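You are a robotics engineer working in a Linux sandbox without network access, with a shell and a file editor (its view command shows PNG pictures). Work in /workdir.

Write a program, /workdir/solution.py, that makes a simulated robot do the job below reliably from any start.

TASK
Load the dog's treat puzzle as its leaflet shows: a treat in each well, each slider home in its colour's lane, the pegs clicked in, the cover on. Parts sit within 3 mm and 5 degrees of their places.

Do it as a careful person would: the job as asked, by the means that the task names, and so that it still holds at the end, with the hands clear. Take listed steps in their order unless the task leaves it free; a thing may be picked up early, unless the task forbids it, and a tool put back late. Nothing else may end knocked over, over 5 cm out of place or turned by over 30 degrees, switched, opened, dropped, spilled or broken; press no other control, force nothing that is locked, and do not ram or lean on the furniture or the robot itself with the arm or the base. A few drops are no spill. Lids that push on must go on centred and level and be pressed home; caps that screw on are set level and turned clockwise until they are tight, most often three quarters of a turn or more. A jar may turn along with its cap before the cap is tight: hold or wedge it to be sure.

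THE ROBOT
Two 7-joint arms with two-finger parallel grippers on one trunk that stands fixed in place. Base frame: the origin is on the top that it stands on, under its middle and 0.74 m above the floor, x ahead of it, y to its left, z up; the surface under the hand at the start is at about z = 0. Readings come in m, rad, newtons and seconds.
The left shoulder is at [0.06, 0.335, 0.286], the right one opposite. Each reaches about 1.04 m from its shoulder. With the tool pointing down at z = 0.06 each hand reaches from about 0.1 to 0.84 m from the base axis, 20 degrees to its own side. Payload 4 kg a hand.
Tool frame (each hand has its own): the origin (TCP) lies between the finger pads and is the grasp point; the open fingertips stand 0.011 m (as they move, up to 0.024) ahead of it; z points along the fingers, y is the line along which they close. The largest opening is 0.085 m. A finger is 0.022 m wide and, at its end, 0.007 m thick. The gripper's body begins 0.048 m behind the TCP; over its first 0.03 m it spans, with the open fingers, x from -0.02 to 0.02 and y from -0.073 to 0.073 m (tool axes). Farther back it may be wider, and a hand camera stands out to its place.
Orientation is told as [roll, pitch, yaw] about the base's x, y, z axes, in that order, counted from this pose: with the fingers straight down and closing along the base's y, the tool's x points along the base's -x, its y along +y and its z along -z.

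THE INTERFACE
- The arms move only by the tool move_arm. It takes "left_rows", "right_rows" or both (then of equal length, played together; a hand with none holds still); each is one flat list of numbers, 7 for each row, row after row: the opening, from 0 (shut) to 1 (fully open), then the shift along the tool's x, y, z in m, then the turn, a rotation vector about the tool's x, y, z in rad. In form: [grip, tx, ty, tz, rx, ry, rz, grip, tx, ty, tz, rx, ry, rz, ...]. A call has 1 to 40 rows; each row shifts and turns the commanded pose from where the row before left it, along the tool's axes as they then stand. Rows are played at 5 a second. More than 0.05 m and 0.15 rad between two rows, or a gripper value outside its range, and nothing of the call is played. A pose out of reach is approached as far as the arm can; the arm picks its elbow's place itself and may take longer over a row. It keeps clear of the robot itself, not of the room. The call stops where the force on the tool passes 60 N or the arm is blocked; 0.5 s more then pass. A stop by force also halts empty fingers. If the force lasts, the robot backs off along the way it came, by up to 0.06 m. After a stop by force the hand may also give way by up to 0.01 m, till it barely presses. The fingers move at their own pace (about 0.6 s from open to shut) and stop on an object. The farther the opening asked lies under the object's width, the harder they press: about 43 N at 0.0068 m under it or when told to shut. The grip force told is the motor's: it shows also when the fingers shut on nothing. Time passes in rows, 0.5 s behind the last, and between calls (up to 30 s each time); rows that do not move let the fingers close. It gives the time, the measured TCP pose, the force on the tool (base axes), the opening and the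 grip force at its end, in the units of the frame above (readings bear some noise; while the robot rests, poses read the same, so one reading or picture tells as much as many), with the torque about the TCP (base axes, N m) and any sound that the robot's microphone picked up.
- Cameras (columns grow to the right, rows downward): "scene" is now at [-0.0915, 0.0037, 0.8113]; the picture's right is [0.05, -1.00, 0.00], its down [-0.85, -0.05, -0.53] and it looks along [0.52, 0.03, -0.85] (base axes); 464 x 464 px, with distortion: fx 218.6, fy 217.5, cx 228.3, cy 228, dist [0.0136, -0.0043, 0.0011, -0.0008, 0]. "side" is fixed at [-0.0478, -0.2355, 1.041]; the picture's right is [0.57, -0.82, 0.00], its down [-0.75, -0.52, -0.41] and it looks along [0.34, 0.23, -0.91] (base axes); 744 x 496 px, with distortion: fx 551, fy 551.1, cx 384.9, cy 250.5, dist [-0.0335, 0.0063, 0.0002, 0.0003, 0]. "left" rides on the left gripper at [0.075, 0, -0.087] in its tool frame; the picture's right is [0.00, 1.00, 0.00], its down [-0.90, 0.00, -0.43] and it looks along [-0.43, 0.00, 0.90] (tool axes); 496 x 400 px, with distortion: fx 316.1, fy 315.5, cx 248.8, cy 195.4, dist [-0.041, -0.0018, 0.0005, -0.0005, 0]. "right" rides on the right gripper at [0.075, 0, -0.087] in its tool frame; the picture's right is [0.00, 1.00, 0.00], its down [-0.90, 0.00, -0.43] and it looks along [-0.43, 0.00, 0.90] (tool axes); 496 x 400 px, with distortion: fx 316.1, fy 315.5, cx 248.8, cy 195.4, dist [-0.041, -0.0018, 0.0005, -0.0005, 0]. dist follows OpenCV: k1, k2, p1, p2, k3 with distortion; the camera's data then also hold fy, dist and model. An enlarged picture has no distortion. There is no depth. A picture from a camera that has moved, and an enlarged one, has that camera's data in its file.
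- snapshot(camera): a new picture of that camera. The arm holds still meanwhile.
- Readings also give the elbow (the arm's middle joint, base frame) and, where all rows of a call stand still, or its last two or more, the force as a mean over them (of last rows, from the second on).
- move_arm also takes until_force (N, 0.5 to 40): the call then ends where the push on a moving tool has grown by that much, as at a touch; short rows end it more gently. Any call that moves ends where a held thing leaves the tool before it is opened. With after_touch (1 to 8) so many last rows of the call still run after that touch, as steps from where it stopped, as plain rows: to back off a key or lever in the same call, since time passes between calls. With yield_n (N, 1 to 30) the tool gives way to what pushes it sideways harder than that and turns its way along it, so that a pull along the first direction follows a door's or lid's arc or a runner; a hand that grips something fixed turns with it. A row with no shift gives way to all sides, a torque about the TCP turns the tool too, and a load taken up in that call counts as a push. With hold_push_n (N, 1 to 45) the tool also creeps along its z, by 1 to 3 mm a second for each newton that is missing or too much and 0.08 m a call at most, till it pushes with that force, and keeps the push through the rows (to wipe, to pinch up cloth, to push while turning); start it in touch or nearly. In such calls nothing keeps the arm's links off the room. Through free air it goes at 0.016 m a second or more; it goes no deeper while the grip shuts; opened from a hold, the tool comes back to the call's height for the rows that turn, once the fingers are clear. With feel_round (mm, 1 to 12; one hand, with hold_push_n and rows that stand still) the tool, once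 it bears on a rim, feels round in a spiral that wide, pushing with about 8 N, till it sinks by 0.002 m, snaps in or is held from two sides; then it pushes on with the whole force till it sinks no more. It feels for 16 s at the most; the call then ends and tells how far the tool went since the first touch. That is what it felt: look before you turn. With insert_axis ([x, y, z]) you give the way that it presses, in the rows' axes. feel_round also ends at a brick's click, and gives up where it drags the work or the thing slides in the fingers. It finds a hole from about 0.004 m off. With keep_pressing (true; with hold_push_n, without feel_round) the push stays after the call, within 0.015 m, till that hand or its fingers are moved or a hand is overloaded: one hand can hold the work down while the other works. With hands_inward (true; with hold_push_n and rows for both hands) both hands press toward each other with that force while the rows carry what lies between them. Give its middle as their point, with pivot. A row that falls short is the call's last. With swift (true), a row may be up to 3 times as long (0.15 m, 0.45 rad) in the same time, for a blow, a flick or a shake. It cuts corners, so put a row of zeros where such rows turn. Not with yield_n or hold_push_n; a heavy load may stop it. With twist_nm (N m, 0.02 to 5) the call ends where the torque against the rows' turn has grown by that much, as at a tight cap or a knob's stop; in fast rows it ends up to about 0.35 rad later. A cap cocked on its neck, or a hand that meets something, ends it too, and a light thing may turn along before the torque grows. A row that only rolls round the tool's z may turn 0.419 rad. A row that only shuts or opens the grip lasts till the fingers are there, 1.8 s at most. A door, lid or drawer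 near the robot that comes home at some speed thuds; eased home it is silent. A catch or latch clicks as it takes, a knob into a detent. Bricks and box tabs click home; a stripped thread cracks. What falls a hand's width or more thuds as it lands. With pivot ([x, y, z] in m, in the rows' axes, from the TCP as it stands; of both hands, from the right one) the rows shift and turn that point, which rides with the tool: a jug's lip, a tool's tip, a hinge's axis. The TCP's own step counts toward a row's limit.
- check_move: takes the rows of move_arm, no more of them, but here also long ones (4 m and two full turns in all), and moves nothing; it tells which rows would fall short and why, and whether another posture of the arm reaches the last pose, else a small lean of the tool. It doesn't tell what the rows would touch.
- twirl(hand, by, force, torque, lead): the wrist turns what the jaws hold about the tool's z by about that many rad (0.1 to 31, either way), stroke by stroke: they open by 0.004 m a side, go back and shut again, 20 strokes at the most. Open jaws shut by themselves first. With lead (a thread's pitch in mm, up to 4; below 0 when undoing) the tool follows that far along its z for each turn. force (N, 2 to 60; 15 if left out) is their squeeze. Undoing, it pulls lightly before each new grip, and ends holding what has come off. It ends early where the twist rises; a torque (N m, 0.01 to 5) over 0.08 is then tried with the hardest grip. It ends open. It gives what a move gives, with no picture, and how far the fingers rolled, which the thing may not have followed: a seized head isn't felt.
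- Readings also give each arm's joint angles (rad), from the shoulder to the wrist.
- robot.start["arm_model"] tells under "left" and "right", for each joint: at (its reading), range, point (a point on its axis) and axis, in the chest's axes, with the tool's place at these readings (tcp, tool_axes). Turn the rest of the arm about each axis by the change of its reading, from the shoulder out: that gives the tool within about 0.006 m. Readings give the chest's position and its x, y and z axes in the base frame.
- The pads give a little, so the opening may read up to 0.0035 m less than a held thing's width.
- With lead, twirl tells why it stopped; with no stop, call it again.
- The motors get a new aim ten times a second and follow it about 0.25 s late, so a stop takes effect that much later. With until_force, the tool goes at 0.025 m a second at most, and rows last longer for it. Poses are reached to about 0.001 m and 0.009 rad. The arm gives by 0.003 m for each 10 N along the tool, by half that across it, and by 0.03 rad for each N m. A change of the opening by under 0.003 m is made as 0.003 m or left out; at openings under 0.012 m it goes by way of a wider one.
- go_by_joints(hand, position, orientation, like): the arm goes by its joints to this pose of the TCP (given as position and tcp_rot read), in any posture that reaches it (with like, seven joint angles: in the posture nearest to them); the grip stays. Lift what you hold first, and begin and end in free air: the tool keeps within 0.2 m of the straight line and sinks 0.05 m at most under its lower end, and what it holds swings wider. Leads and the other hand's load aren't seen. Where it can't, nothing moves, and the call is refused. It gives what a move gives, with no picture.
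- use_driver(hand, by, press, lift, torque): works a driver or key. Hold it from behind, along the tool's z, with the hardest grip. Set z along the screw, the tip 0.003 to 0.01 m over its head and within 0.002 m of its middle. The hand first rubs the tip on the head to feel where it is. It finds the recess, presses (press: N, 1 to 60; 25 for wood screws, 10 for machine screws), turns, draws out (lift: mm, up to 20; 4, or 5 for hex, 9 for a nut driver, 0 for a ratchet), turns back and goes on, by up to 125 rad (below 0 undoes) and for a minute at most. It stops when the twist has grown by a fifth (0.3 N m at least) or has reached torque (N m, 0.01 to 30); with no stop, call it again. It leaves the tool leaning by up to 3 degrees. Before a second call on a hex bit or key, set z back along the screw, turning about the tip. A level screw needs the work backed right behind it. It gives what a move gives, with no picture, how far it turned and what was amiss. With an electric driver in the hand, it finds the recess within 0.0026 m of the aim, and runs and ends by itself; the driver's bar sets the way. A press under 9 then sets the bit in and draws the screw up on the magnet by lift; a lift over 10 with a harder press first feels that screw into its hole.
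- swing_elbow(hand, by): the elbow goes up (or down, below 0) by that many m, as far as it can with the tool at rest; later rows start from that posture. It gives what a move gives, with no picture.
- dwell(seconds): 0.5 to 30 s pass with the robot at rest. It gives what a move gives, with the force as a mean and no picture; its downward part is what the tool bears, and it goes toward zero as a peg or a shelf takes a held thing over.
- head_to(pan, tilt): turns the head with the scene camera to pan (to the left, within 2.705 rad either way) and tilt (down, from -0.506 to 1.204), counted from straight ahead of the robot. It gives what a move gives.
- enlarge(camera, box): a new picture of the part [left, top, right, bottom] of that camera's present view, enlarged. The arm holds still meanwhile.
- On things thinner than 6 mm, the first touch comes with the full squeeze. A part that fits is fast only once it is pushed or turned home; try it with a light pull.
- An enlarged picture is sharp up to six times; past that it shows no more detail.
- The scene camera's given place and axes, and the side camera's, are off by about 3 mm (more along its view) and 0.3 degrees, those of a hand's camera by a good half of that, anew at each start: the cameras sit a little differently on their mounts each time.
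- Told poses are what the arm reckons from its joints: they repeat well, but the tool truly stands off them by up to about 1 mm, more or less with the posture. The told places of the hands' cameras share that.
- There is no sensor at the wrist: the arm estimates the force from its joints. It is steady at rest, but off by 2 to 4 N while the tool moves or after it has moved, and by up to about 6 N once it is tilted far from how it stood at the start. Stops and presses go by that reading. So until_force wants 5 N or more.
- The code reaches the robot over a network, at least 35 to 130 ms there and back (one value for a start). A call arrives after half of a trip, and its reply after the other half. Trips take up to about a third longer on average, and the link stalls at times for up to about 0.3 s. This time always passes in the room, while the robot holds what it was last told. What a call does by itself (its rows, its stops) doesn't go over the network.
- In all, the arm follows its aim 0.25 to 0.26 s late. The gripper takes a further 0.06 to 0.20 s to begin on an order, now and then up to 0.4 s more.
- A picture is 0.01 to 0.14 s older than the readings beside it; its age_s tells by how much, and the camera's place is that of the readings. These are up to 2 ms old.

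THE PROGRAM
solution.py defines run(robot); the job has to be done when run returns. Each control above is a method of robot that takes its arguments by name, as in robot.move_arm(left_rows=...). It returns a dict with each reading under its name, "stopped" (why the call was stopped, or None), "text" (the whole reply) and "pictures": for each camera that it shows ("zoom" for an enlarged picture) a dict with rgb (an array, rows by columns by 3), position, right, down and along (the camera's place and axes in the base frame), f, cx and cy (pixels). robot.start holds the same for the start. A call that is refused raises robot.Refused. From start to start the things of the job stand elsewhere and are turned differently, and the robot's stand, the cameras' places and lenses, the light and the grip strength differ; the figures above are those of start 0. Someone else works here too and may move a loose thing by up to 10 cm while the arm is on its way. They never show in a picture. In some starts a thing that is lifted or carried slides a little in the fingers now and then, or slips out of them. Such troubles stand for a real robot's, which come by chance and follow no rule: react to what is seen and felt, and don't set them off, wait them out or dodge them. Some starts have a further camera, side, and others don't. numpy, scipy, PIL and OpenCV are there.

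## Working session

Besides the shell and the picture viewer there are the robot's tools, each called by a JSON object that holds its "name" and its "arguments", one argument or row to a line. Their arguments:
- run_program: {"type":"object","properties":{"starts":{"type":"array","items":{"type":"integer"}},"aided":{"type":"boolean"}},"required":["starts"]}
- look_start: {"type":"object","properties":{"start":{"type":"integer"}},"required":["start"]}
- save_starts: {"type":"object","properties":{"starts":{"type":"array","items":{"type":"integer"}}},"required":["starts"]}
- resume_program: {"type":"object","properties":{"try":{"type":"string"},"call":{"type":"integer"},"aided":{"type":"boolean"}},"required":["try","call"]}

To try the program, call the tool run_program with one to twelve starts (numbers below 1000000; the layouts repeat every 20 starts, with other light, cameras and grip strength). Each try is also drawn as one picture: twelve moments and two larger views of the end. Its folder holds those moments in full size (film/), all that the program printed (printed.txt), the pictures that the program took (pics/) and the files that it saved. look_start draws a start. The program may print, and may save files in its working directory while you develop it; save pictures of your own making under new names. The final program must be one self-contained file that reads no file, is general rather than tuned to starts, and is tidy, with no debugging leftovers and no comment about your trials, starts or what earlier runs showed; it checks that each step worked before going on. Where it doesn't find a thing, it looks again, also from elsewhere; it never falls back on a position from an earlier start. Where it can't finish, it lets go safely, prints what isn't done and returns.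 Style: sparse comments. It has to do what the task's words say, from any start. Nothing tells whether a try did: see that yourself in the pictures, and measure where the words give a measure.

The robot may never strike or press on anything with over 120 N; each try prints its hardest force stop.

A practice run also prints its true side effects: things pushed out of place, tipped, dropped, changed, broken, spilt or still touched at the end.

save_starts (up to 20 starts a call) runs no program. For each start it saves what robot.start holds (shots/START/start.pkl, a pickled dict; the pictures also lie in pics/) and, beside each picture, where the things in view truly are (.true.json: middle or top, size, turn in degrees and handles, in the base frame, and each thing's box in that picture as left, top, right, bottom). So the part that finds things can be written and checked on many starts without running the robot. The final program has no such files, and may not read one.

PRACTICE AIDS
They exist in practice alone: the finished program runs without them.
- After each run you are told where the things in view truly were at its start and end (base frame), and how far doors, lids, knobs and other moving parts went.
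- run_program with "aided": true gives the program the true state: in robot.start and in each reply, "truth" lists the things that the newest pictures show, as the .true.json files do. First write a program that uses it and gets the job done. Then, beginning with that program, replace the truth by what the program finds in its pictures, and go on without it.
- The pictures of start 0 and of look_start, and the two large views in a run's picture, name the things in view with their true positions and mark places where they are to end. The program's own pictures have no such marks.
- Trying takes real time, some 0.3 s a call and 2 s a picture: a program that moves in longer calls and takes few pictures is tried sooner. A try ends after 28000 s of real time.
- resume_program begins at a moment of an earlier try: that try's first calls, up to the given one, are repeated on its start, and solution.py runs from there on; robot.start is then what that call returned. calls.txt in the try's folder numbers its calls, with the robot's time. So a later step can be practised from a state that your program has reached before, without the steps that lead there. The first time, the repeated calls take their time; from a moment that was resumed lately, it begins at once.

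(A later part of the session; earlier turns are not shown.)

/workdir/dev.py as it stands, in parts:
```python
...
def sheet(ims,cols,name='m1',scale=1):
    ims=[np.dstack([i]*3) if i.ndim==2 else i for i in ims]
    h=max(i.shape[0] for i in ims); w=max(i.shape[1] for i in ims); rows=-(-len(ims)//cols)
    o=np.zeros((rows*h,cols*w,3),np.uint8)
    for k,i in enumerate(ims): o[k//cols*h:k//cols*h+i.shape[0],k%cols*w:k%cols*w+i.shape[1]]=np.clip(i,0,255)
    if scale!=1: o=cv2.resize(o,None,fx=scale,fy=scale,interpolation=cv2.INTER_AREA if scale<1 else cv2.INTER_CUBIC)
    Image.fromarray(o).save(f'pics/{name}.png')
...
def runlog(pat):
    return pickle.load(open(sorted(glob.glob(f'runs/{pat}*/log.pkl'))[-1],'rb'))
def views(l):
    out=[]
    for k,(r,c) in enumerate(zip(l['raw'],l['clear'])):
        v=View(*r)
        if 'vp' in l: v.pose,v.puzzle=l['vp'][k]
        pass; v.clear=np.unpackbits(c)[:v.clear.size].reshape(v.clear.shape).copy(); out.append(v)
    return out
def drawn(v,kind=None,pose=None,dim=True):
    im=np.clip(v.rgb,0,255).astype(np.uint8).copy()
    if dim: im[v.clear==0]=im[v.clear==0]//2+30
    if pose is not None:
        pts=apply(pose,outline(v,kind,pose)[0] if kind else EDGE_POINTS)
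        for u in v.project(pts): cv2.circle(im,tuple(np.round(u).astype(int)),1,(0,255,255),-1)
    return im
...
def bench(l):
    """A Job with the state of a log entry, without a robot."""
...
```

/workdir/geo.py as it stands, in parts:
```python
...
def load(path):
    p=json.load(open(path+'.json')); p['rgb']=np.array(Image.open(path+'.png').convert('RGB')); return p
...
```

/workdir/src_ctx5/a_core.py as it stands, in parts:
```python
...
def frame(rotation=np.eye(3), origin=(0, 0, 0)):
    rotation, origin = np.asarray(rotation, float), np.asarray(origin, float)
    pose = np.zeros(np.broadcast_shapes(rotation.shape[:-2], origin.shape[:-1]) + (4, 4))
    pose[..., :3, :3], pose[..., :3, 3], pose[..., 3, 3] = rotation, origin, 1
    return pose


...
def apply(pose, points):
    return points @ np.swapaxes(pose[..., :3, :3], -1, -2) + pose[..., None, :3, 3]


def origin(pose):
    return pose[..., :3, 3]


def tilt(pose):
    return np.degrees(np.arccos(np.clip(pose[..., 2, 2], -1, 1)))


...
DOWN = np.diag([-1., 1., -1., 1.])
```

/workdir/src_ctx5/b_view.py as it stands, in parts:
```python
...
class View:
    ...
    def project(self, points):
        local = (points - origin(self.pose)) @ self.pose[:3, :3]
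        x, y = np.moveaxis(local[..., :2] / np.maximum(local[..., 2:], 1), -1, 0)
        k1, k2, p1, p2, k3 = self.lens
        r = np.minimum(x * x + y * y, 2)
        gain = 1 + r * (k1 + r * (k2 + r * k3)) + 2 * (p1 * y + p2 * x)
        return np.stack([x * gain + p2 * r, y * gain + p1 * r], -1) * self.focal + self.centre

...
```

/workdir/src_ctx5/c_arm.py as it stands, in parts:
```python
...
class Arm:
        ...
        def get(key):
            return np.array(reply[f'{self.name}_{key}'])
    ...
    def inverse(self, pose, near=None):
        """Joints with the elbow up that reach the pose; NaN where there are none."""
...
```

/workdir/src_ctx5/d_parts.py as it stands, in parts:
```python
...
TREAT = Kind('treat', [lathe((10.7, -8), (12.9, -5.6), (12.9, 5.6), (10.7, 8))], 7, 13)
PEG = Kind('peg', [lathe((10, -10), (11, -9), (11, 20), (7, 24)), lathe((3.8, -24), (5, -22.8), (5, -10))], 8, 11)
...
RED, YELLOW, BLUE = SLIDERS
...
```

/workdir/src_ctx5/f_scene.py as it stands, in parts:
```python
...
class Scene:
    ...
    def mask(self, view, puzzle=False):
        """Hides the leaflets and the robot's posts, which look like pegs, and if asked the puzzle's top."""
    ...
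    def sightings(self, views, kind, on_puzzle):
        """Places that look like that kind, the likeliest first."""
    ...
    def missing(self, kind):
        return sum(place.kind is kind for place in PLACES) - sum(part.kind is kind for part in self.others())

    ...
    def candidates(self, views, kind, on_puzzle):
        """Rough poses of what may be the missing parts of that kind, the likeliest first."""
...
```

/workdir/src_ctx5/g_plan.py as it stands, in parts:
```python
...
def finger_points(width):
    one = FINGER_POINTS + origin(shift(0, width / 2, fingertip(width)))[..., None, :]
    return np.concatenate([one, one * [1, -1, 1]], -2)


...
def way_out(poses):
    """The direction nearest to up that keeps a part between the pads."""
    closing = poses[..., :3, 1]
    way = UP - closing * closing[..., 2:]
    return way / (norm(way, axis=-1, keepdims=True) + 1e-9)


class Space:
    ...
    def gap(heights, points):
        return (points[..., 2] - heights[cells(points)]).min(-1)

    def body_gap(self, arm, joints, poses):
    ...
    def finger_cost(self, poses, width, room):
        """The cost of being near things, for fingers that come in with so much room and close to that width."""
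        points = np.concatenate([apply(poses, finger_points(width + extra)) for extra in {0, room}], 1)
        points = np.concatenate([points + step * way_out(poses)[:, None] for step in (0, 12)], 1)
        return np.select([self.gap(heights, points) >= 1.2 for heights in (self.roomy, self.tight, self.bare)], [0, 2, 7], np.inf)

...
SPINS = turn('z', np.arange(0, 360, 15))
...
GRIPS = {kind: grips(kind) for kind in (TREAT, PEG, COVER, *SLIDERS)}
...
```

View /workdir/pics/m1.png

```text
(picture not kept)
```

```bash
cd /workdir && export OMP_NUM_THREADS=1 && cat > t22.py <<'E'
from dev import *
L=runlog('020_start85')
l=[l for l in L if l['tag']=='plan'][-1]
J=bench(l); S=J.scene; part=[p for p in S.loose if p.kind is PEG][0]
space=J.space(part); pose=part.pose; arm=J.left
for gi,g in enumerate(GRIPS[PEG]):
    poses=pose@SPINS@g.tool
    keep=(np.abs(poses[:,2,1])<0.55)&(poses[:,2,2]<-0.5); poses=poses[keep]
    if not len(poses): continue
    fc=space.finger_cost(poses,g.width,8)
    fg=space.gap(space.bare,apply(poses,finger_points(g.width+8)))
    q=arm.inverse(poses); ok=np.isfinite(q).all(1)
    bg=np.full(len(poses),np.nan); bg[ok]=space.body_gap(arm,q[ok],poses[ok])
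    if np.isfinite(fc).any() or (bg>4).any(): print(gi,g.width,round(g.cost,1),'fc',fc,'fg',fg,'body',bg)
E
python3 t22.py | cut -c1-220
```

```text
0 22 0.6 fc [inf inf inf inf inf] fg [-11.61 -14.33 -20.39  -7.45  -5.62] body [ 16.11   8.99   1.05 -30.32   9.3 ]
1 22 0.0 fc [inf inf inf inf inf] fg [-10.84 -16.27 -19.24  -6.79  -4.88] body [ 28.    20.47  14.75 -37.49  10.72]
2 22 0.6 fc [inf inf inf inf inf] fg [ -9.99 -15.45 -18.05  -6.06  -4.06] body [ 37.18  30.64  21.74 -41.38   7.24]
4 22 2.0 fc [inf inf inf inf inf] fg [ -6.79  -4.88 -10.84 -16.27 -19.24] body [-37.49   5.59   7.79   3.8   -0.66]
5 22 2.6 fc [inf inf inf inf inf] fg [ -6.06  -4.06  -9.99 -15.45 -18.05] body [-41.38   7.24  21.63  17.17  11.33]
9 22 5.1 fc [inf inf inf inf inf] fg [ -7.07  -5.2  -11.17 -13.35 -19.52] body [-37.98   5.28   7.46   3.48  -0.94]
10 22 7.1 fc [inf inf inf inf inf] fg [ -4.48  -2.3   -8.17 -13.69 -16.92] body [-35.18   8.18  10.46   6.38   1.66]
11 22 2.4 fc [inf inf inf inf inf] fg [ -7.07  -5.2  -11.17 -16.58 -19.52] body [-33.57   5.28   8.83   5.28   2.12]
12 22 4.4 fc [inf inf inf inf inf] fg [ -4.48  -2.3   -8.17 -13.69 -16.92] body [-30.76   8.18  11.83   8.18   4.72]
13 22 5.1 fc [inf inf inf inf inf] fg [ -7.07  -7.01 -11.17 -16.58 -19.52] body [-29.15   5.28   8.83   5.28   2.12]
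14 22 7.1 fc [inf inf inf inf inf] fg [ -4.48  -4.11  -8.17 -13.69 -18.48] body [-26.45   8.18  11.83   8.18   4.72]
15 22 4.5 fc [inf inf inf inf inf] fg [ -7.01  -5.13 -11.1  -12.34 -18.61] body [-48.19   0.64  33.18  28.32  21.33]
16 22 6.5 fc [inf inf inf inf inf] fg [ -4.42  -2.23  -8.1  -13.62 -16.01] body [-49.49   3.64  36.18  31.22  28.16]
17 22 1.8 fc [inf inf inf inf inf] fg [ -7.01  -5.13 -11.1  -16.52 -18.61] body [-43.78   5.06  33.18  28.32  25.56]
18 22 3.8 fc [inf inf inf inf inf] fg [ -4.42  -2.23  -8.1  -13.62 -16.01] body [-45.07   8.06  36.18  31.22  28.16]
19 22 4.5 fc [inf inf inf inf inf] fg [ -7.01  -6.94 -11.1  -16.52 -18.61] body [-39.36   9.48  37.18  32.67  25.56]
20 22 6.5 fc [inf inf inf inf inf] fg [ -4.42  -4.04  -8.1  -13.62 -18.42] body [-40.66  12.48  40.18  35.57  28.16]
21 22 3.9 fc [inf inf inf inf inf] fg [ -6.97  -5.08 -11.05 -11.58 -17.93] body [-61.93  -8.72  48.08  43.68    nan]
22 22 5.9 fc [inf inf inf inf inf] fg [ -4.37  -2.18  -8.05 -13.57 -15.33] body [-59.23  -5.72  51.08  46.58    nan]
23 22 1.2 fc [inf inf inf inf inf] fg [ -6.97  -5.08 -11.05 -16.47 -17.93] body [-57.51  -4.31  50.02  43.68    nan]
24 22 3.2 fc [inf inf inf inf inf] fg [ -4.37  -2.18  -8.05 -13.57 -15.33] body [-54.81  -1.3   53.69  46.58    nan]
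25 22 3.9 fc [inf inf inf inf inf] fg [ -6.97  -6.89 -11.05 -16.47 -17.93] body [-53.09   0.11  50.69  43.68    nan]
26 22 5.9 fc [inf inf inf inf inf] fg [ -4.37  -3.99  -8.05 -13.57 -18.37] body [-50.39   3.11  53.69  46.58    nan]
27 22 3.3 fc [inf inf inf inf inf] fg [ -6.94  -5.05 -11.02 -11.12 -17.51] body [-71.22 -22.06  38.74  44.73    nan]
28 22 5.3 fc [inf inf inf inf inf] fg [ -4.34  -2.15  -8.02 -13.54 -14.91] body [-72.52 -19.05  41.74  52.81    nan]
29 22 7.3 fc [inf inf inf inf inf] fg [ -1.75   0.75  -5.02 -10.64 -12.32] body [-72.31 -16.16  44.74  55.7     nan]
30 22 0.6 fc [inf inf inf inf inf] fg [ -6.94  -5.05 -11.02 -16.44 -17.51] body [-66.8  -17.64  43.15  49.91    nan]
31 22 2.6 fc [inf inf inf inf inf] fg [ -4.34  -2.15  -8.02 -13.54 -14.91] body [-68.1  -14.64  46.15  52.81    nan]
32 22 4.6 fc [inf inf inf inf inf] fg [ -1.75   0.75  -5.02 -10.64 -15.75] body [-67.9  -11.74  49.15  55.7     nan]
33 22 3.3 fc [inf inf inf inf inf] fg [ -6.94  -6.86 -11.02 -16.44 -17.51] body [-62.39 -13.22  47.57  49.91    nan]
34 22 5.3 fc [inf inf inf inf inf] fg [ -4.34  -3.96  -8.02 -13.54 -18.34] body [-63.68 -10.22  50.57  52.81    nan]
35 22 7.3 fc [inf inf inf inf inf] fg [ -1.75  -1.06  -5.02 -10.64 -15.75] body [-61.08  -7.32  53.57  55.7     nan]
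36 22 2.7 fc [inf inf inf inf inf] fg [ -6.93  -5.04 -11.   -16.43 -17.37] body [-86.19 -31.24  21.3   48.06    nan]
37 22 4.7 fc [inf inf inf inf inf] fg [ -4.33  -2.14  -8.   -13.53 -14.77] body [-83.59 -32.34  24.3   50.96    nan]
38 22 6.7 fc [inf inf inf inf inf] fg [ -3.48   0.76  -5.   -10.63 -12.17] body [-84.89 -29.44  27.3   53.86    nan]
39 22 0.0 fc [inf inf inf inf inf] fg [ -6.93  -5.04 -11.   -16.43 -17.37] body [-77.77 -26.82  25.72  48.06    nan]
40 22 2.0 fc [inf inf inf inf inf] fg [ -4.33  -2.14  -8.   -13.53 -14.77] body [-79.17 -27.92  28.72  50.96    nan]
41 22 4.0 fc [inf inf inf inf inf] fg [ -1.74   0.76  -5.   -10.63 -15.74] body [-80.57 -25.02  31.72  53.86    nan]
42 22 2.7 fc [inf inf inf inf inf] fg [ -6.93  -6.85 -11.   -16.43 -20.93] body [-73.36 -22.4   34.13  48.06    nan]
43 22 4.7 fc [inf inf inf inf inf] fg [ -4.33  -3.95  -8.   -13.53 -18.33] body [-74.76 -23.5   37.13  50.96    nan]
44 22 6.7 fc [inf inf inf inf inf] fg [ -1.74  -1.05  -5.   -10.63 -15.74] body [-76.16 -20.61  40.13  53.86    nan]
45 22 3.3 fc [inf inf inf inf inf] fg [ -6.94  -2.44  -7.9  -12.02 -15.53] body [-95.12 -43.76   8.65  52.77  42.48]
46 22 5.3 fc [inf inf inf inf inf] fg [ -8.21   0.46  -4.9   -9.12 -12.93] body [-96.52 -44.97  11.65  55.66  45.08]
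47 22 7.3 fc [inf  2. inf inf inf] fg [ -5.61   3.36  -1.9   -7.63 -12.32] body [-97.92 -42.07  14.65  58.56  47.67]
48 22 0.6 fc [inf inf inf inf inf] fg [ -6.94  -5.05  -9.56 -13.42 -16.98] body [-90.7  -39.45  13.06  44.73  39.08]
49 22 2.6 fc [inf inf inf inf inf] fg [ -4.34  -0.74  -6.56 -10.53 -14.91] body [-92.1  -40.55  16.06  47.63  41.68]
50 22 4.6 fc [inf  7. inf inf inf] fg [ -1.75   2.15  -3.56  -7.63 -13.04] body [-93.5  -37.65  19.06  55.7   44.27]
51 22 3.3 fc [inf inf inf inf inf] fg [ -6.94  -5.05 -11.02 -15.03 -18.24] body [-86.28 -35.03  17.48  44.73  39.08]
52 22 5.3 fc [inf inf inf inf inf] fg [ -4.34  -2.15  -8.02 -12.13 -15.64] body [-87.68 -36.13  20.48  47.63  41.68]
53 22 7.3 fc [inf inf inf inf inf] fg [ -1.75   0.75  -5.02  -9.24 -13.04] body [-89.09 -33.23  23.38  50.53  44.27]
54 22 3.9 fc [inf inf inf inf inf] fg [-10.51  -2.47  -4.95 -11.58 -14.06] body [-108.1   -59.88   -7.63   47.8    37.5 ]
55 22 5.9 fc [inf inf inf inf inf] fg [-11.92   0.43  -1.95  -8.69 -11.46] body [-109.6   -57.09   -4.73   50.6    40.09]
56 22 1.2 fc [inf inf inf inf inf] fg [ -6.97  -5.08  -8.2  -11.58 -14.06] body [-103.68  -51.47   -3.32   52.22   35.94]
57 22 3.2 fc [inf inf inf inf inf] fg [ -7.5    0.43  -5.2   -8.69 -15.33] body [-105.18  -52.67   -0.32   55.01   38.54]
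58 22 3.9 fc [inf inf inf inf inf] fg [ -6.97  -5.08 -11.05 -13.72 -17.93] body [-99.37 -47.15   1.1   43.68  35.94]
59 22 5.9 fc [inf inf inf inf inf] fg [ -4.37  -2.18  -8.05 -10.82 -15.33] body [-100.77  -48.26    4.1    46.58   38.54]
60 22 4.5 fc [inf inf inf inf inf] fg [-15.77  -2.52  -5.44  -8.   -13.01] body [-116.88  -72.37  -27.3    20.51   -1.  ]
62 22 1.8 fc [inf inf inf inf inf] fg [ -7.35  -5.13  -6.98 -12.34 -13.38] body [-112.47  -67.96  -22.88   28.92   -1.  ]
63 22 3.8 fc [inf inf inf inf inf] fg [ -8.86   0.38  -3.98  -9.44 -10.78] body [-113.97  -68.08  -20.09   31.72   -1.  ]
64 22 4.5 fc [inf inf inf inf inf] fg [ -7.01  -5.13 -11.1  -12.54 -18.61] body [-108.15  -62.45  -18.57   33.34   -1.  ]
65 22 6.5 fc [inf inf inf inf inf] fg [ -4.44  -2.23  -8.1   -9.65 -16.01] body [-109.55  -63.66  -15.67   36.13   -1.  ]
72 22 5.1 fc [inf inf inf inf inf] fg [-11.17 -13.35 -19.52  -7.07  -5.2 ] body [ 27.67  20.16  14.47 -37.98   6.09]
73 22 7.1 fc [inf inf inf inf inf] fg [ -8.17 -13.69 -16.92  -4.48  -2.3 ] body [ 30.67  23.06  17.07 -35.18   9.2 ]
74 22 2.4 fc [inf inf inf inf inf] fg [-11.17 -16.58 -19.52  -7.07  -5.2 ] body [ 27.67  20.16  14.47 -33.57  10.51]
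75 22 4.4 fc [inf inf inf inf inf] fg [ -8.17 -13.69 -16.92  -4.48  -2.3 ] body [ 30.67  26.64  17.07 -30.76  13.62]
76 22 5.1 fc [inf inf inf inf inf] fg [-11.17 -16.58 -19.52  -7.07  -7.01] body [ 27.67  23.74  14.47 -29.15  14.93]
77 22 7.1 fc [inf inf inf inf inf] fg [ -8.17 -13.69 -18.48  -4.48  -4.11] body [ 30.67  26.64  17.07 -26.45  18.03]
78 22 4.5 fc [inf inf inf inf inf] fg [-11.1  -12.34 -18.61  -7.01  -5.13] body [ 41.52  34.83  25.56 -48.19   0.64]
79 22 6.5 fc [inf inf inf inf inf] fg [ -8.1  -13.62 -16.01  -4.42  -2.23] body [ 44.52  37.73  28.16 -49.49   3.64]
80 22 1.8 fc [inf inf inf inf inf] fg [-11.1  -16.52 -18.61  -7.01  -5.13] body [ 41.52  34.83  25.56 -43.78   5.06]
81 22 3.8 fc [inf inf inf inf inf] fg [ -8.1  -13.62 -16.01  -4.42  -2.23] body [ 44.52  37.73  28.16 -45.07   8.06]
82 22 4.5 fc [inf inf inf inf inf] fg [-11.1  -16.52 -18.61  -7.01  -6.94] body [ 41.52  34.83  25.56 -39.36   9.48]
83 22 6.5 fc [inf inf inf inf inf] fg [ -8.1  -13.62 -18.42  -4.42  -4.04] body [ 44.52  37.73  28.16 -40.66  12.48]
84 22 3.9 fc [inf inf inf inf inf] fg [-11.05 -11.58 -17.93  -6.97  -5.08] body [ 48.08  43.68    nan -61.93  -8.72]
85 22 5.9 fc [inf inf inf inf inf] fg [ -8.05 -13.57 -15.33  -4.37  -2.18] body [ 51.08  46.58    nan -59.23  -5.72]
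86 22 1.2 fc [inf inf inf inf inf] fg [-11.05 -16.47 -17.93  -6.97  -5.08] body [ 50.69  43.68    nan -57.51  -4.31]
87 22 3.2 fc [inf inf inf inf inf] fg [ -8.05 -13.57 -15.33  -4.37  -2.18] body [ 53.69  46.58    nan -54.81  -1.3 ]
88 22 3.9 fc [inf inf inf inf inf] fg [-11.05 -16.47 -17.93  -6.97  -6.89] body [ 50.69  43.68    nan -53.09   0.11]
89 22 5.9 fc [inf inf inf inf inf] fg [ -8.05 -13.57 -18.37  -4.37  -3.99] body [ 53.69  46.58    nan -50.39   3.11]
90 22 3.3 fc [inf inf inf inf inf] fg [-11.02 -11.12 -17.51  -6.94  -5.05] body [ 38.74  44.73    nan -71.22 -22.06]
91 22 5.3 fc [inf inf inf inf inf] fg [ -8.02 -13.54 -14.91  -4.34  -2.15] body [ 41.74  52.81    nan -72.52 -19.05]
92 22 7.3 fc [inf inf inf inf inf] fg [ -5.02 -10.64 -12.32  -1.75   0.75] body [ 44.74  55.7     nan -72.31 -16.16]
93 22 0.6 fc [inf inf inf inf inf] fg [-11.02 -16.44 -17.51  -6.94  -5.05] body [ 43.15  49.91    nan -66.8  -17.64]
94 22 2.6 fc [inf inf inf inf inf] fg [ -8.02 -13.54 -14.91  -4.34  -2.15] body [ 46.15  52.81    nan -68.1  -14.64]
95 22 4.6 fc [inf inf inf inf inf] fg [ -5.02 -10.64 -15.75  -1.75   0.75] body [ 49.15  55.7     nan -67.9  -11.74]
96 22 3.3 fc [inf inf inf inf inf] fg [-11.02 -16.44 -17.51  -6.94  -6.86] body [ 47.57  49.91    nan -62.39 -13.22]
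97 22 5.3 fc [inf inf inf inf inf] fg [ -8.02 -13.54 -18.34  -4.34  -3.96] body [ 50.57  52.81    nan -63.68 -10.22]
98 22 7.3 fc [inf inf inf inf inf] fg [ -5.02 -10.64 -15.75  -1.75  -1.06] body [ 53.57  55.7     nan -61.08  -7.32]
99 22 2.7 fc [inf inf inf inf inf] fg [-11.   -16.43 -17.37  -6.93  -5.04] body [ 21.3   48.06    nan -86.19 -31.24]
100 22 4.7 fc [inf inf inf inf inf] fg [ -8.   -13.53 -14.77  -4.33  -2.14] body [ 24.3   50.96    nan -83.59 -32.34]
101 22 6.7 fc [inf inf inf inf inf] fg [ -5.   -10.63 -12.17  -3.48   0.76] body [ 27.3   53.86    nan -84.89 -29.44]
102 22 0.0 fc [inf inf inf inf inf] fg [-11.   -16.43 -17.37  -6.93  -5.04] body [ 25.72  48.06    nan -77.77 -26.82]
103 22 2.0 fc [inf inf inf inf inf] fg [ -8.   -13.53 -14.77  -4.33  -2.14] body [ 28.72  50.96    nan -79.17 -27.92]
104 22 4.0 fc [inf inf inf inf inf] fg [ -5.   -10.63 -15.74  -1.74   0.76] body [ 31.72  53.86    nan -80.57 -25.02]
105 22 2.7 fc [inf inf inf inf inf] fg [-11.   -16.43 -20.93  -6.93  -6.85] body [ 34.13  48.06    nan -73.36 -22.4 ]
106 22 4.7 fc [inf inf inf inf inf] fg [ -8.   -13.53 -18.33  -4.33  -3.95] body [ 37.13  50.96    nan -74.76 -23.5 ]
107 22 6.7 fc [inf inf inf inf inf] fg [ -5.   -10.63 -15.74  -1.74  -1.05] body [ 40.13  53.86    nan -76.16 -20.61]
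108 22 3.3 fc [inf inf inf inf inf] fg [ -7.9  -12.02 -15.53  -6.94  -2.44] body [  8.65  52.77  42.48 -95.12 -43.76]
109 22 5.3 fc [inf inf inf inf inf] fg [ -4.9   -9.12 -12.93  -8.21   0.46] body [ 11.65  55.66  45.08 -96.52 -44.97]
110 22 7.3 fc [inf inf inf inf  2.] fg [ -1.9   -7.63 -12.32  -5.61   3.36] body [ 14.65  58.56  47.67 -97.92 -42.07]
111 22 0.6 fc [inf inf inf inf inf] fg [ -9.56 -13.42 -16.98  -6.94  -5.05] body [ 13.06  44.73  39.08 -90.7  -39.45]
112 22 2.6 fc [inf inf inf inf inf] fg [ -6.56 -10.53 -14.91  -4.34  -0.74] body [ 16.06  47.63  41.68 -92.1  -40.55]
113 22 4.6 fc [inf inf inf inf  7.] fg [ -3.56  -7.63 -13.04  -1.75   2.15] body [ 19.06  55.7   44.27 -93.5  -37.65]
114 22 3.3 fc [inf inf inf inf inf] fg [-11.02 -15.03 -18.24  -6.94  -5.05] body [ 17.48  44.73  39.08 -86.28 -35.03]
115 22 5.3 fc [inf inf inf inf inf] fg [ -8.02 -12.13 -15.64  -4.34  -2.15] body [ 20.48  47.63  41.68 -87.68 -36.13]
116 22 7.3 fc [inf inf inf inf inf] fg [ -5.02  -9.24 -13.04  -1.75   0.75] body [ 23.38  50.53  44.27 -89.09 -33.23]
117 22 3.9 fc [inf inf inf inf inf] fg [ -4.95 -11.58 -14.06 -10.51  -2.47] body [  -7.63   47.8    37.5  -110.21  -59.88]
118 22 5.9 fc [inf inf inf inf inf] fg [ -1.95  -8.69 -11.46 -11.92   0.43] body [  -4.73   50.6    40.09 -109.6   -57.09]
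119 22 1.2 fc [inf inf inf inf inf] fg [ -8.2  -11.58 -14.06  -6.97  -5.08] body [  -3.32   52.22   35.94 -109.9   -51.47]
120 22 3.2 fc [inf inf inf inf inf] fg [ -5.2   -8.69 -15.33  -7.5    0.43] body [  -0.32   55.01   38.54 -107.3   -52.67]
121 22 3.9 fc [inf inf inf inf inf] fg [-11.05 -13.72 -17.93  -6.97  -5.08] body [   1.1    43.68   35.94 -101.48  -47.15]
122 22 5.9 fc [inf inf inf inf inf] fg [ -8.05 -10.82 -15.33  -4.37  -2.18] body [   4.1    46.58   38.54 -102.99  -48.26]
123 22 4.5 fc [inf inf inf inf inf] fg [ -5.44  -8.   -13.01 -15.77  -2.52] body [ -27.3    20.51   -1.   -116.88  -72.37]
125 22 1.8 fc [inf inf inf inf inf] fg [ -6.98 -12.34 -13.38  -7.35  -5.13] body [ -22.88   28.92   -1.   -112.47  -67.96]
126 22 3.8 fc [inf inf inf inf inf] fg [ -3.98  -9.44 -10.78  -8.86   0.38] body [ -20.09   31.72   -1.   -113.97  -68.08]
127 22 4.5 fc [inf inf inf inf inf] fg [-11.1  -12.54 -18.61  -7.01  -5.13] body [ -18.57   33.34   -1.   -108.15  -62.45]
128 22 6.5 fc [inf inf inf inf inf] fg [ -8.1   -9.65 -16.01  -4.44  -2.23] body [ -15.67   36.13   -1.   -109.55  -63.66]
135 48 4.0 fc [inf inf inf inf inf inf inf inf inf] fg [-1.78 -1.37 -3.13  1.87 -2.5   1.87 -1.14 -4.77 -8.28] body [    nan -688.49 -142.72  -83.43  -11.15   51.12     nan     nan     nan]
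136 48 4.0 fc [inf inf  7.  7.  7. inf inf inf inf] fg [-4.74  1.45  3.33  5.74  1.5  -1.5  -4.6  -1.94 -6.28] body [    nan -685.66 -143.25  -79.57   -7.15   54.98     nan     nan     nan]
137 48 5.2 fc [inf inf inf inf  2.  2. inf inf inf] fg [-7.07 -4.91 -2.63  0.58  4.5   3.17  2.37  2.16  0.55] body [    nan -692.02 -153.11  -92.62  -23.04   52.41     nan     nan     nan]
138 48 5.2 fc [inf inf inf  2.  2.  2.  2.  7. inf] fg [-13.07  -2.08   0.83   4.44   8.5    7.03   4.83   1.6   -1.95] body [    nan -689.19 -153.64  -88.76  -19.04   56.27     nan     nan     nan]
139 48 5.2 fc [ 2. inf inf inf inf inf inf inf inf] fg [  2.55   2.16  -0.63  -5.14  -9.5  -13.42 -10.57 -13.96 -12.61] body [    nan -684.95 -132.32  -70.25   -3.26   49.82     nan     nan     nan]
140 48 5.2 fc [ 7.  2.  2. inf inf inf inf inf inf] fg [  3.49   4.99   2.83  -1.27  -5.5   -9.56 -13.17 -11.13 -14.61] body [    nan -682.12 -132.75  -70.38    0.74   53.68     nan     nan     nan]
141 48 4.0 fc [inf inf inf inf inf inf inf inf inf] fg [-1.78 -1.37 -3.13  1.87 -2.5   1.87 -1.14 -4.77 -8.28] body [  nan   nan   nan   nan   nan 51.12   nan   nan   nan]
142 48 4.0 fc [inf inf  7.  7.  7. inf inf inf inf] fg [-4.74  1.45  3.33  5.74  1.5  -1.5  -4.6  -1.94 -6.28] body [  nan   nan   nan   nan   nan 54.98   nan   nan   nan]
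143 48 5.2 fc [ 2. inf inf inf inf inf inf inf inf] fg [  2.55   2.16  -0.63  -5.14  -9.5  -13.42 -10.57 -13.96 -12.61] body [  nan   nan   nan   nan   nan 49.82   nan   nan   nan]
144 48 5.2 fc [ 7.  2.  2. inf inf inf inf inf inf] fg [  3.49   4.99   2.83  -1.27  -5.5   -9.56 -13.17 -11.13 -14.61] body [  nan   nan   nan   nan   nan 53.68   nan   nan   nan]
145 48 5.2 fc [inf inf inf inf  2.  2. inf inf inf] fg [-7.07 -4.91 -2.63  0.58  4.5   3.17  2.37  2.16  0.55] body [  nan   nan   nan   nan   nan 52.41   nan   nan   nan]
146 48 5.2 fc [inf inf inf  2.  2.  2.  2.  7. inf] fg [-13.07  -2.08   0.83   4.44   8.5    7.03   4.83   1.6   -1.95] body [  nan   nan   nan   nan   nan 56.27   nan   nan   nan]
```

```bash
cd /workdir && export OMP_NUM_THREADS=1 && cat > t22.py <<'E'
from dev import *
L=runlog('020_start85')
l=[l for l in L if l['tag']=='plan'][-1]
J=bench(l); S=J.scene; part=[p for p in S.loose if p.kind is PEG][0]
space=J.space(part); pose=part.pose; arm=J.left
for gi in (137,138,145,146):
    g=GRIPS[PEG][gi]
    poses=pose@SPINS@g.tool
    keep=(np.abs(poses[:,2,1])<0.55)&(poses[:,2,2]<-0.5); poses=poses[keep][4:7]
    q=arm.inverse(poses); away=frame(origin=35*way_out(poses))@poses; b=arm.inverse(away,q)
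    print(gi,tilt(poses@DOWN)); print(q); print(b); print(space.body_gap(arm,np.nan_to_num(b),away))
E
python3 t22.py | cut -c1-220
```

```text
137 [ 0. 15. 30.]
[[  2.04  36.82   0.   115.63   0.    27.54  13.67]
 [ -1.54  33.45   0.   130.89 106.53  -4.59 -89.89]
 [   nan    nan    nan    nan    nan    nan    nan]]
[[  2.04  32.29   0.   114.37   0.    33.34  13.67]
 [ -1.54  27.55   0.   129.58 -27.47   9.58  43.84]
 [   nan    nan    nan    nan    nan    nan    nan]]
[11.96 87.41 77.66]
138 [ 0. 15. 30.]
[[  2.04  36.29   0.   115.52   0.    28.19  13.67]
 [ -1.6   32.73   0.   130.95 113.93  -4.83 -97.26]
 [   nan    nan    nan    nan    nan    nan    nan]]
[[   2.04   31.79    0.    114.19    0.     34.02   13.67]
 [  -1.6    26.86    0.    129.57  154.28  -10.22 -137.88]
 [    nan     nan     nan     nan     nan     nan     nan]]
[15.96 91.27 81.12]
145 [ 0. 15. 30.]
[[   nan    nan    nan    nan    nan    nan    nan]
 [ -1.54  33.45   0.   130.89 -73.47   4.59 -89.89]
 [   nan    nan    nan    nan    nan    nan    nan]]
[[    nan     nan     nan     nan     nan     nan     nan]
 [  -1.54   27.55    0.    129.58  -27.47    9.58 -136.16]
 [    nan     nan     nan     nan     nan     nan     nan]]
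[92.68 87.41 77.66]
146 [ 0. 15. 30.]
[[   nan    nan    nan    nan    nan    nan    nan]
 [ -1.6   32.73   0.   130.95 -66.07   4.83 -97.26]
 [   nan    nan    nan    nan    nan    nan    nan]]
[[    nan     nan     nan     nan     nan     nan     nan]
 [  -1.6    26.86    0.    129.57  -25.72   10.22 -137.88]
 [    nan     nan     nan     nan     nan     nan     nan]]
[96.68 91.27 81.12]
```

```bash
cd /workdir && export OMP_NUM_THREADS=1 && cat > t23.py <<'E'
from dev import *
L=runlog('020_start94')
ims=[]
for l in L:
    if l['tag']=='hold' and l['call'] in (433,436,439,446,459,480):
        t=[t for t in l['truth'] if 'yellow' in str(t.get('name',t))]
        print(l['line'], 'est yaw',round(np.degrees(np.arctan2(l['pose'][1,0],l['pose'][0,0])),1), origin(l['pose']), 'tilt',round(float(tilt(l['pose'])),1), {k:v for k,v in t[0].items() if k not in('box',)} if t else None)
        ims+=[drawn(v,YELLOW,l['pose']) for v in views(l)]
sheet(ims,3,scale=0.8)
E
python3 t23.py | cut -c1-400; grep -n -B12 "424 801" runs/020_start94/notes.txt | cut -c1-150
```

```text
hold [0.08 0.15 0.24] [ 0.    0.03 -0.  ] 0.90 est yaw -179.3 [ 475.53 -492.15   59.69] tilt 15.4 {'name': 'yellow slider', 'centre': [0.476, -0.492, 0.06], 'size': [0.045, 0.056, 0.03], 'yaw': -179.0, 'tilt': 16, 'foot_top_z': [0.038, 0.082]}
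hold [-0.57 -0.05 -0.34] [ 0.02 -0.43 -7.22] 0.85 est yaw -81.4 [ 362.47 -171.84   78.28] tilt 0.5 {'name': 'yellow slider', 'centre': [0.363, -0.172, 0.079], 'size': [0.045, 0.056, 0.03], 'yaw': -81.0, 'tilt': 0, 'foot_top_z': [0.064, 0.094]}
hold [-1.42  0.1   1.05] [-0.07  1.27 -6.88] 0.90 est yaw -88.9 [ 364.06 -172.03   55.08] tilt 1.6 {'name': 'yellow slider', 'centre': [0.365, -0.173, 0.057], 'size': [0.045, 0.056, 0.03], 'yaw': -89.0, 'tilt': 1, 'foot_top_z': [0.041, 0.072]}
hold [ 0.2   0.28 -1.92] [-0.12  1.04 -8.21] 0.85 est yaw -87.1 [ 363.57 -175.61   59.45] tilt 0.5 {'name': 'yellow slider', 'centre': [0.364, -0.175, 0.059], 'size': [0.045, 0.056, 0.03], 'yaw': -88.0, 'tilt': 7, 'foot_top_z': [0.04, 0.077]}
hold [ 0.09  0.14 -0.64] [ -0.03   0.2  -13.6 ] 0.73 est yaw -82.4 [ 363.06 -172.84   57.08] tilt 1.3 {'name': 'yellow slider', 'centre': [0.363, -0.173, 0.059], 'size': [0.045, 0.056, 0.03], 'yaw': -85.0, 'tilt': 17, 'foot_top_z': [0.036, 0.082]}
hold [ 0.06  0.13 -0.71] [ -0.02   0.17 -15.32] 0.76 est yaw -90.3 [ 363.26 -173.3    55.95] tilt 0.3 {'name': 'yellow slider', 'centre': [0.363, -0.174, 0.058], 'size': [0.045, 0.056, 0.03], 'yaw': -93.0, 'tilt': 16, 'foot_top_z': [0.035, 0.08]}
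114-391 739 hold [-0.13 -0.52  0.62] [-0.01 -0.27  0.06] 0.95
115-393 743 hold [-0.15 -0.44  0.43] [ 0.   -0.5  -0.06] 0.94
116-394 743 puzzle [-0.11  1.58  0.03] 0.78
117-396 745 hold [-0.22 -0.08  0.84] [-0.02 -0.42 -0.29] 0.87
118-397 745 puzzle [-0.12 -0.05 -0.06] 0.80
119-400 750 down False [-0.05  0.17  0.21] [-1.5 -1.4 -0.3] 0 0
120-406 757 puzzle [-0.3   0.1  -0.14] 0.80
121-409 761 puzzle [-0.03 -0.27  0.  ] 0.79
122-409 761 inplace the red slider home [   0.2  -102.85   -0.16] 0.46 1.14
123-413 777 puzzle [ 0.41 -1.09  0.  ] 0.81
124-415 785 slid None [-0.82  0.84  1.28] [-1.39  0.44 -0.9 ]
125-421 794 puzzle [0.32 1.46 0.05] 0.83
126:424 801 puzzle [-0.51 -0.18 -0.07] 0.80
127:424 801 inplace the red slider home [-0.1   0.07  0.66] 0.13 1.17
128:424 801 plan the yellow slider home 4.27 4.68 False
```

View /workdir/pics/m1.png

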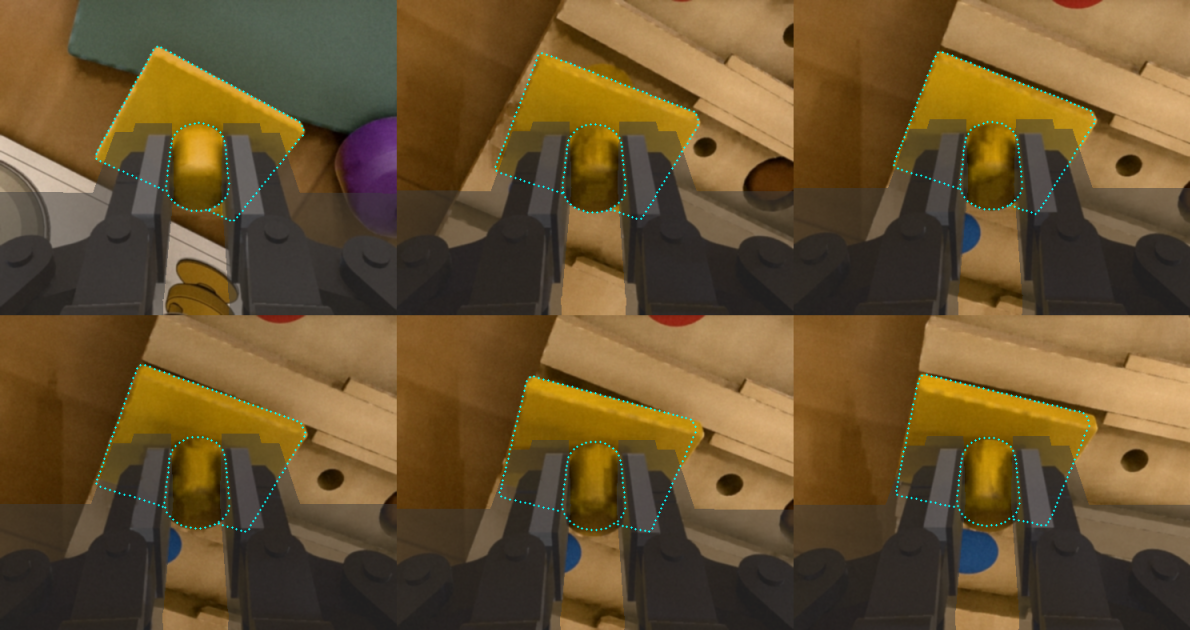

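```bash
cd /workdir && export OMP_NUM_THREADS=1 && cat > t24.py <<'E'
from dev import *
import gc
for f in sorted(glob.glob('runs/01[789]_*/log.pkl')+glob.glob('runs/020_*/log.pkl')):
    L=pickle.load(open(f,'rb')); out=[]; cur=None
    for l in L:
        h=l['state']['hold']
        if l['tag']=='gripped': cur=None
        if l['tag']=='down' and h and 'slider' in h[1]:
            if cur is None:
                cur=[h[1][:1],int(round(np.degrees(np.arccos(abs(h[2][1,0]))))),0]; out.append(cur)
            cur[2]+=1
    print(f[5:17],' '.join(f'{a}:{b}°x{c}' for a,b,c in out)); del L; gc.collect()
E
python3 t24.py
```

```text
017_start45/ r:0°x1 y:0°x1 b:0°x1
017_start46/ r:15°x2 y:0°x1 b:0°x1
017_start48/ r:0°x1 y:0°x4 b:31°x1
017_start49/ r:0°x1 y:5°x1 b:5°x12 b:0°x1
018_start50/ r:0°x1 y:15°x1 b:30°x1
018_start51/ r:1°x1 y:0°x1 b:0°x1
018_start52/ r:0°x1 y:0°x3 b:1°x1
018_start53/ r:8°x1 y:0°x1 b:0°x3
018_start54/ r:0°x1 y:58°x1 b:2°x2
018_start55/ r:0°x1 y:30°x3 b:1°x1
018_start56/ r:0°x1 y:0°x1 b:0°x1
018_start57/ r:30°x6 y:0°x1 b:15°x1
018_start58/ r:0°x1 y:15°x1 b:5°x1
018_start59/ r:1°x1 y:1°x3 b:1°x2
019_start60/ r:15°x1 y:0°x1 b:0°x1
019_start61/ r:0°x3 y:2°x2 b:0°x2
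019_start62/ r:0°x1 y:1°x1 b:0°x1
019_start63/ r:15°x1 y:1°x1 b:1°x1
019_start64/ r:1°x2 y:0°x1 b:0°x1
019_start67/ r:1°x1 y:1°x1 b:0°x3
019_start70/ 
019_start74/ r:0°x2 y:61°x1 b:1°x1
020_start81/ r:1°x1 y:0°x1 b:17°x2
020_start82/ r:0°x1 y:1°x1 b:1°x1
020_start83/ r:0°x3 y:1°x1 b:0°x1
020_start85/ r:0°x1 y:0°x1 b:0°x2
020_start90/ r:0°x1 y:0°x1 b:30°x1
020_start91/ r:1°x1 y:0°x1 b:1°x1
020_start92/ r:1°x4 y:15°x1 b:1°x1
020_start94/ r:0°x1 y:67°x14 y:0°x1 b:1°x1
```

```bash
cd /workdir && cat > t25.py <<'E'
import glob,re,collections
# inspect qualities by kind in all recent runs
q=collections.defaultdict(list)
for f in sorted(glob.glob('runs/01[789]_*/notes.txt')+glob.glob('runs/020_*/notes.txt')):
    for s in open(f):
        m=re.match(r'\d+ \d+ inspect ([a-z ]+) \[(.*)\] (\S+) (\S+)',s)
        if m: q[m[1]].append((float(m[4]),f[5:16],m[2],m[3]))
for k,v in q.items():
    v.sort(); print(k,len(v)); 
    for e in v:
        if 0.5<=e[0]<0.72: print('   ',e)
E
python3 t25.py
```

```text
red slider 49
blue slider 59
cover 77
yellow slider 55
    (0.56, '020_start94', '478.94 185.41  21.26', '0.00')
    (0.59, '020_start94', '479.05 187.13  21.13', '0.00')
    (0.6, '020_start94', '478.98 189.26  20.93', '0.00')
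    (0.6, '020_start94', '479.01 186.46  21.18', '0.00')
    (0.62, '020_start94', '479.03 186.43  21.08', '0.00')
peg 278
    (0.58, '018_start52', '459.31 382.93  19.19', '119.41')
    (0.59, '018_start52', '154.18 165.36  11.96', '88.21')
    (0.59, '018_start52', '457.87 383.67  19.96', '120.54')
    (0.6, '018_start52', '457.93 384.71  19.04', '116.51')
    (0.61, '018_start52', '456.29 388.53  11.98', '86.23')
    (0.61, '018_start52', '456.32 387.68  11.06', '87.91')
    (0.61, '018_start52', '456.59 387.79  11.93', '88.71')
    (0.61, '018_start52', '456.69 387.74  11.53', '88.78')
    (0.61, '020_start90', '318.88 124.34  21.04', '90.74')
    (0.62, '018_start52', '213.32 219.45  22.18', '92.66')
    (0.62, '018_start52', '457.04 387.3   13.33', '94.57')
    (0.62, '018_start52', '457.06 388.1   12.03', '89.01')
    (0.63, '018_start51', '209.81 328.21  22.92', '91.88')
    (0.63, '018_start52', '456.65 387.84  12.22', '88.84')
    (0.63, '020_start90', '442.21 127.37  13.2 ', '91.85')
    (0.66, '018_start52', '264.46 259.75  23.93', '89.46')
    (0.67, '018_start52', '457.03 387.43  11.18', '89.98')
    (0.68, '019_start62', '219.66  39.16  34.35', '154.47')
    (0.68, '019_start63', '371.18 186.99  11.58', '90.08')
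    (0.68, '019_start70', '270.94 204.17  21.43', '90.71')
    (0.7, '018_start51', '211.62 328.68  22.26', '89.48')
    (0.7, '018_start52', '154.12 164.15  11.28', '87.61')
    (0.7, '018_start52', '213.98 219.61  20.67', '90.12')
    (0.7, '019_start62', '184.31  23.97  19.83', '117.38')
    (0.7, '019_start63', '371.31 186.91  11.77', '89.62')
    (0.7, '020_start90', '382.94 -28.8   11.21', '90.53')
    (0.7, '020_start90', '441.4  128.51  11.62', '91.50')
    (0.7, '020_start92', '211.57 218.66  21.66', '89.34')
    (0.71, '019_start63', '479.94 296.55  14.05', '96.33')
    (0.71, '019_start64', '154.35 404.25  11.52', '89.96')
    (0.71, '020_start83', '478.55 296.52  12.5 ', '96.13')
    (0.71, '020_start92', '455.84 386.55  11.57', '91.39')
treat 210
    (0.51, '018_start51', '330.66 104.32  33.04', '0.00')
    (0.54, '018_start51', '206.24 100.25  27.57', '33.34')
    (0.54, '018_start51', '265.19 107.12  20.47', '0.00')
    (0.54, '018_start51', '329.44 107.7   39.55', '0.00')
    (0.55, '018_start51', '144.67  93.44  26.57', '28.13')
    (0.55, '018_start51', '206.1  100.42  27.87', '35.41')
    (0.55, '018_start51', '242.55 457.38  12.56', '92.28')
    (0.57, '018_start51', '144.8   93.02  22.68', '50.43')
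    (0.57, '018_start51', '268.29 106.72  27.38', '37.37')
    (0.59, '018_start51', '243.18 457.76  13.28', '91.84')
    (0.65, '020_start91', '242.72 458.8   12.81', '93.09')
    (0.66, '020_start81', '477.34 181.58  11.93', '15.59')
    (0.67, '018_start52', '267.51 445.04  13.92', '41.35')
    (0.68, '018_start52', '429.16 277.32   8.67', '0.00')
    (0.69, '019_start64', '303.67 446.35  12.57', '29.84')
    (0.7, '020_start92', '268.46 443.96  13.72', '41.74')
    (0.71, '018_start51', '151.18 437.82  14.83', '91.54')
    (0.71, '018_start51', '243.31 457.52  13.45', '92.13')
    (0.71, '018_start54', '243.   239.25   8.22', '0.00')
```

```bash
cd /workdir && export OMP_NUM_THREADS=1 && cat > t26.py <<'E'
from dev import *
L=runlog('020_start85'); ims=[]
T=np.array([455.5,381.6,18.])
for l in [l for l in L if l['tag']=='survey'][:4]:
    J=bench(l); S=J.scene; vs=[S.mask(v) for v in views(l)]
    s=S.sightings(vs,TREAT,False)
    print(l['call'],len(s),[(k,p) for k,p in enumerate(s) if norm(p-T)<25], S.missing(TREAT))
    print('  ',[origin(p).round() for p in S.candidates(vs,TREAT,False)])
    v=vs[2]; u=v.project(T).astype(int); print(u)
    im=drawn(v); cv2.circle(im,tuple(u),20,(0,255,255),1); ims.append(im)
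sheet(ims,2,scale=0.9)
E
python3 t26.py | cut -c1-400
```

```text
33 27 [] 4
   [array([457., 267.,  16.]), array([320., 254.,  16.]), array([341., 359.,  16.]), array([481., 233.,  15.]), array([ 0., 67., 17.]), array([ 216., -304.,   23.]), array([ 215., -235.,   23.])]
[151 139]
170 27 [(22, array([454., 376.,  16.]))] 1
   [array([456., 266.,  17.]), array([483., 346.,  15.]), array([477., 312.,  23.]), array([ 214., -301.,   28.])]
[ 98 141]
239 26 [] 1
   [array([ 213., -236.,   13.]), array([490., 335.,  11.]), array([480., 290.,  26.]), array([488., 242.,   6.])]
[192 139]
463 28 [(10, array([456., 388.,  16.])), (13, array([458., 386.,  16.])), (18, array([460., 374.,  16.]))] 1
   [array([457., 382.,  17.]), array([ 3., 66., 15.]), array([480., 279.,  21.]), array([486., 304.,  18.])]
[151 140]
```

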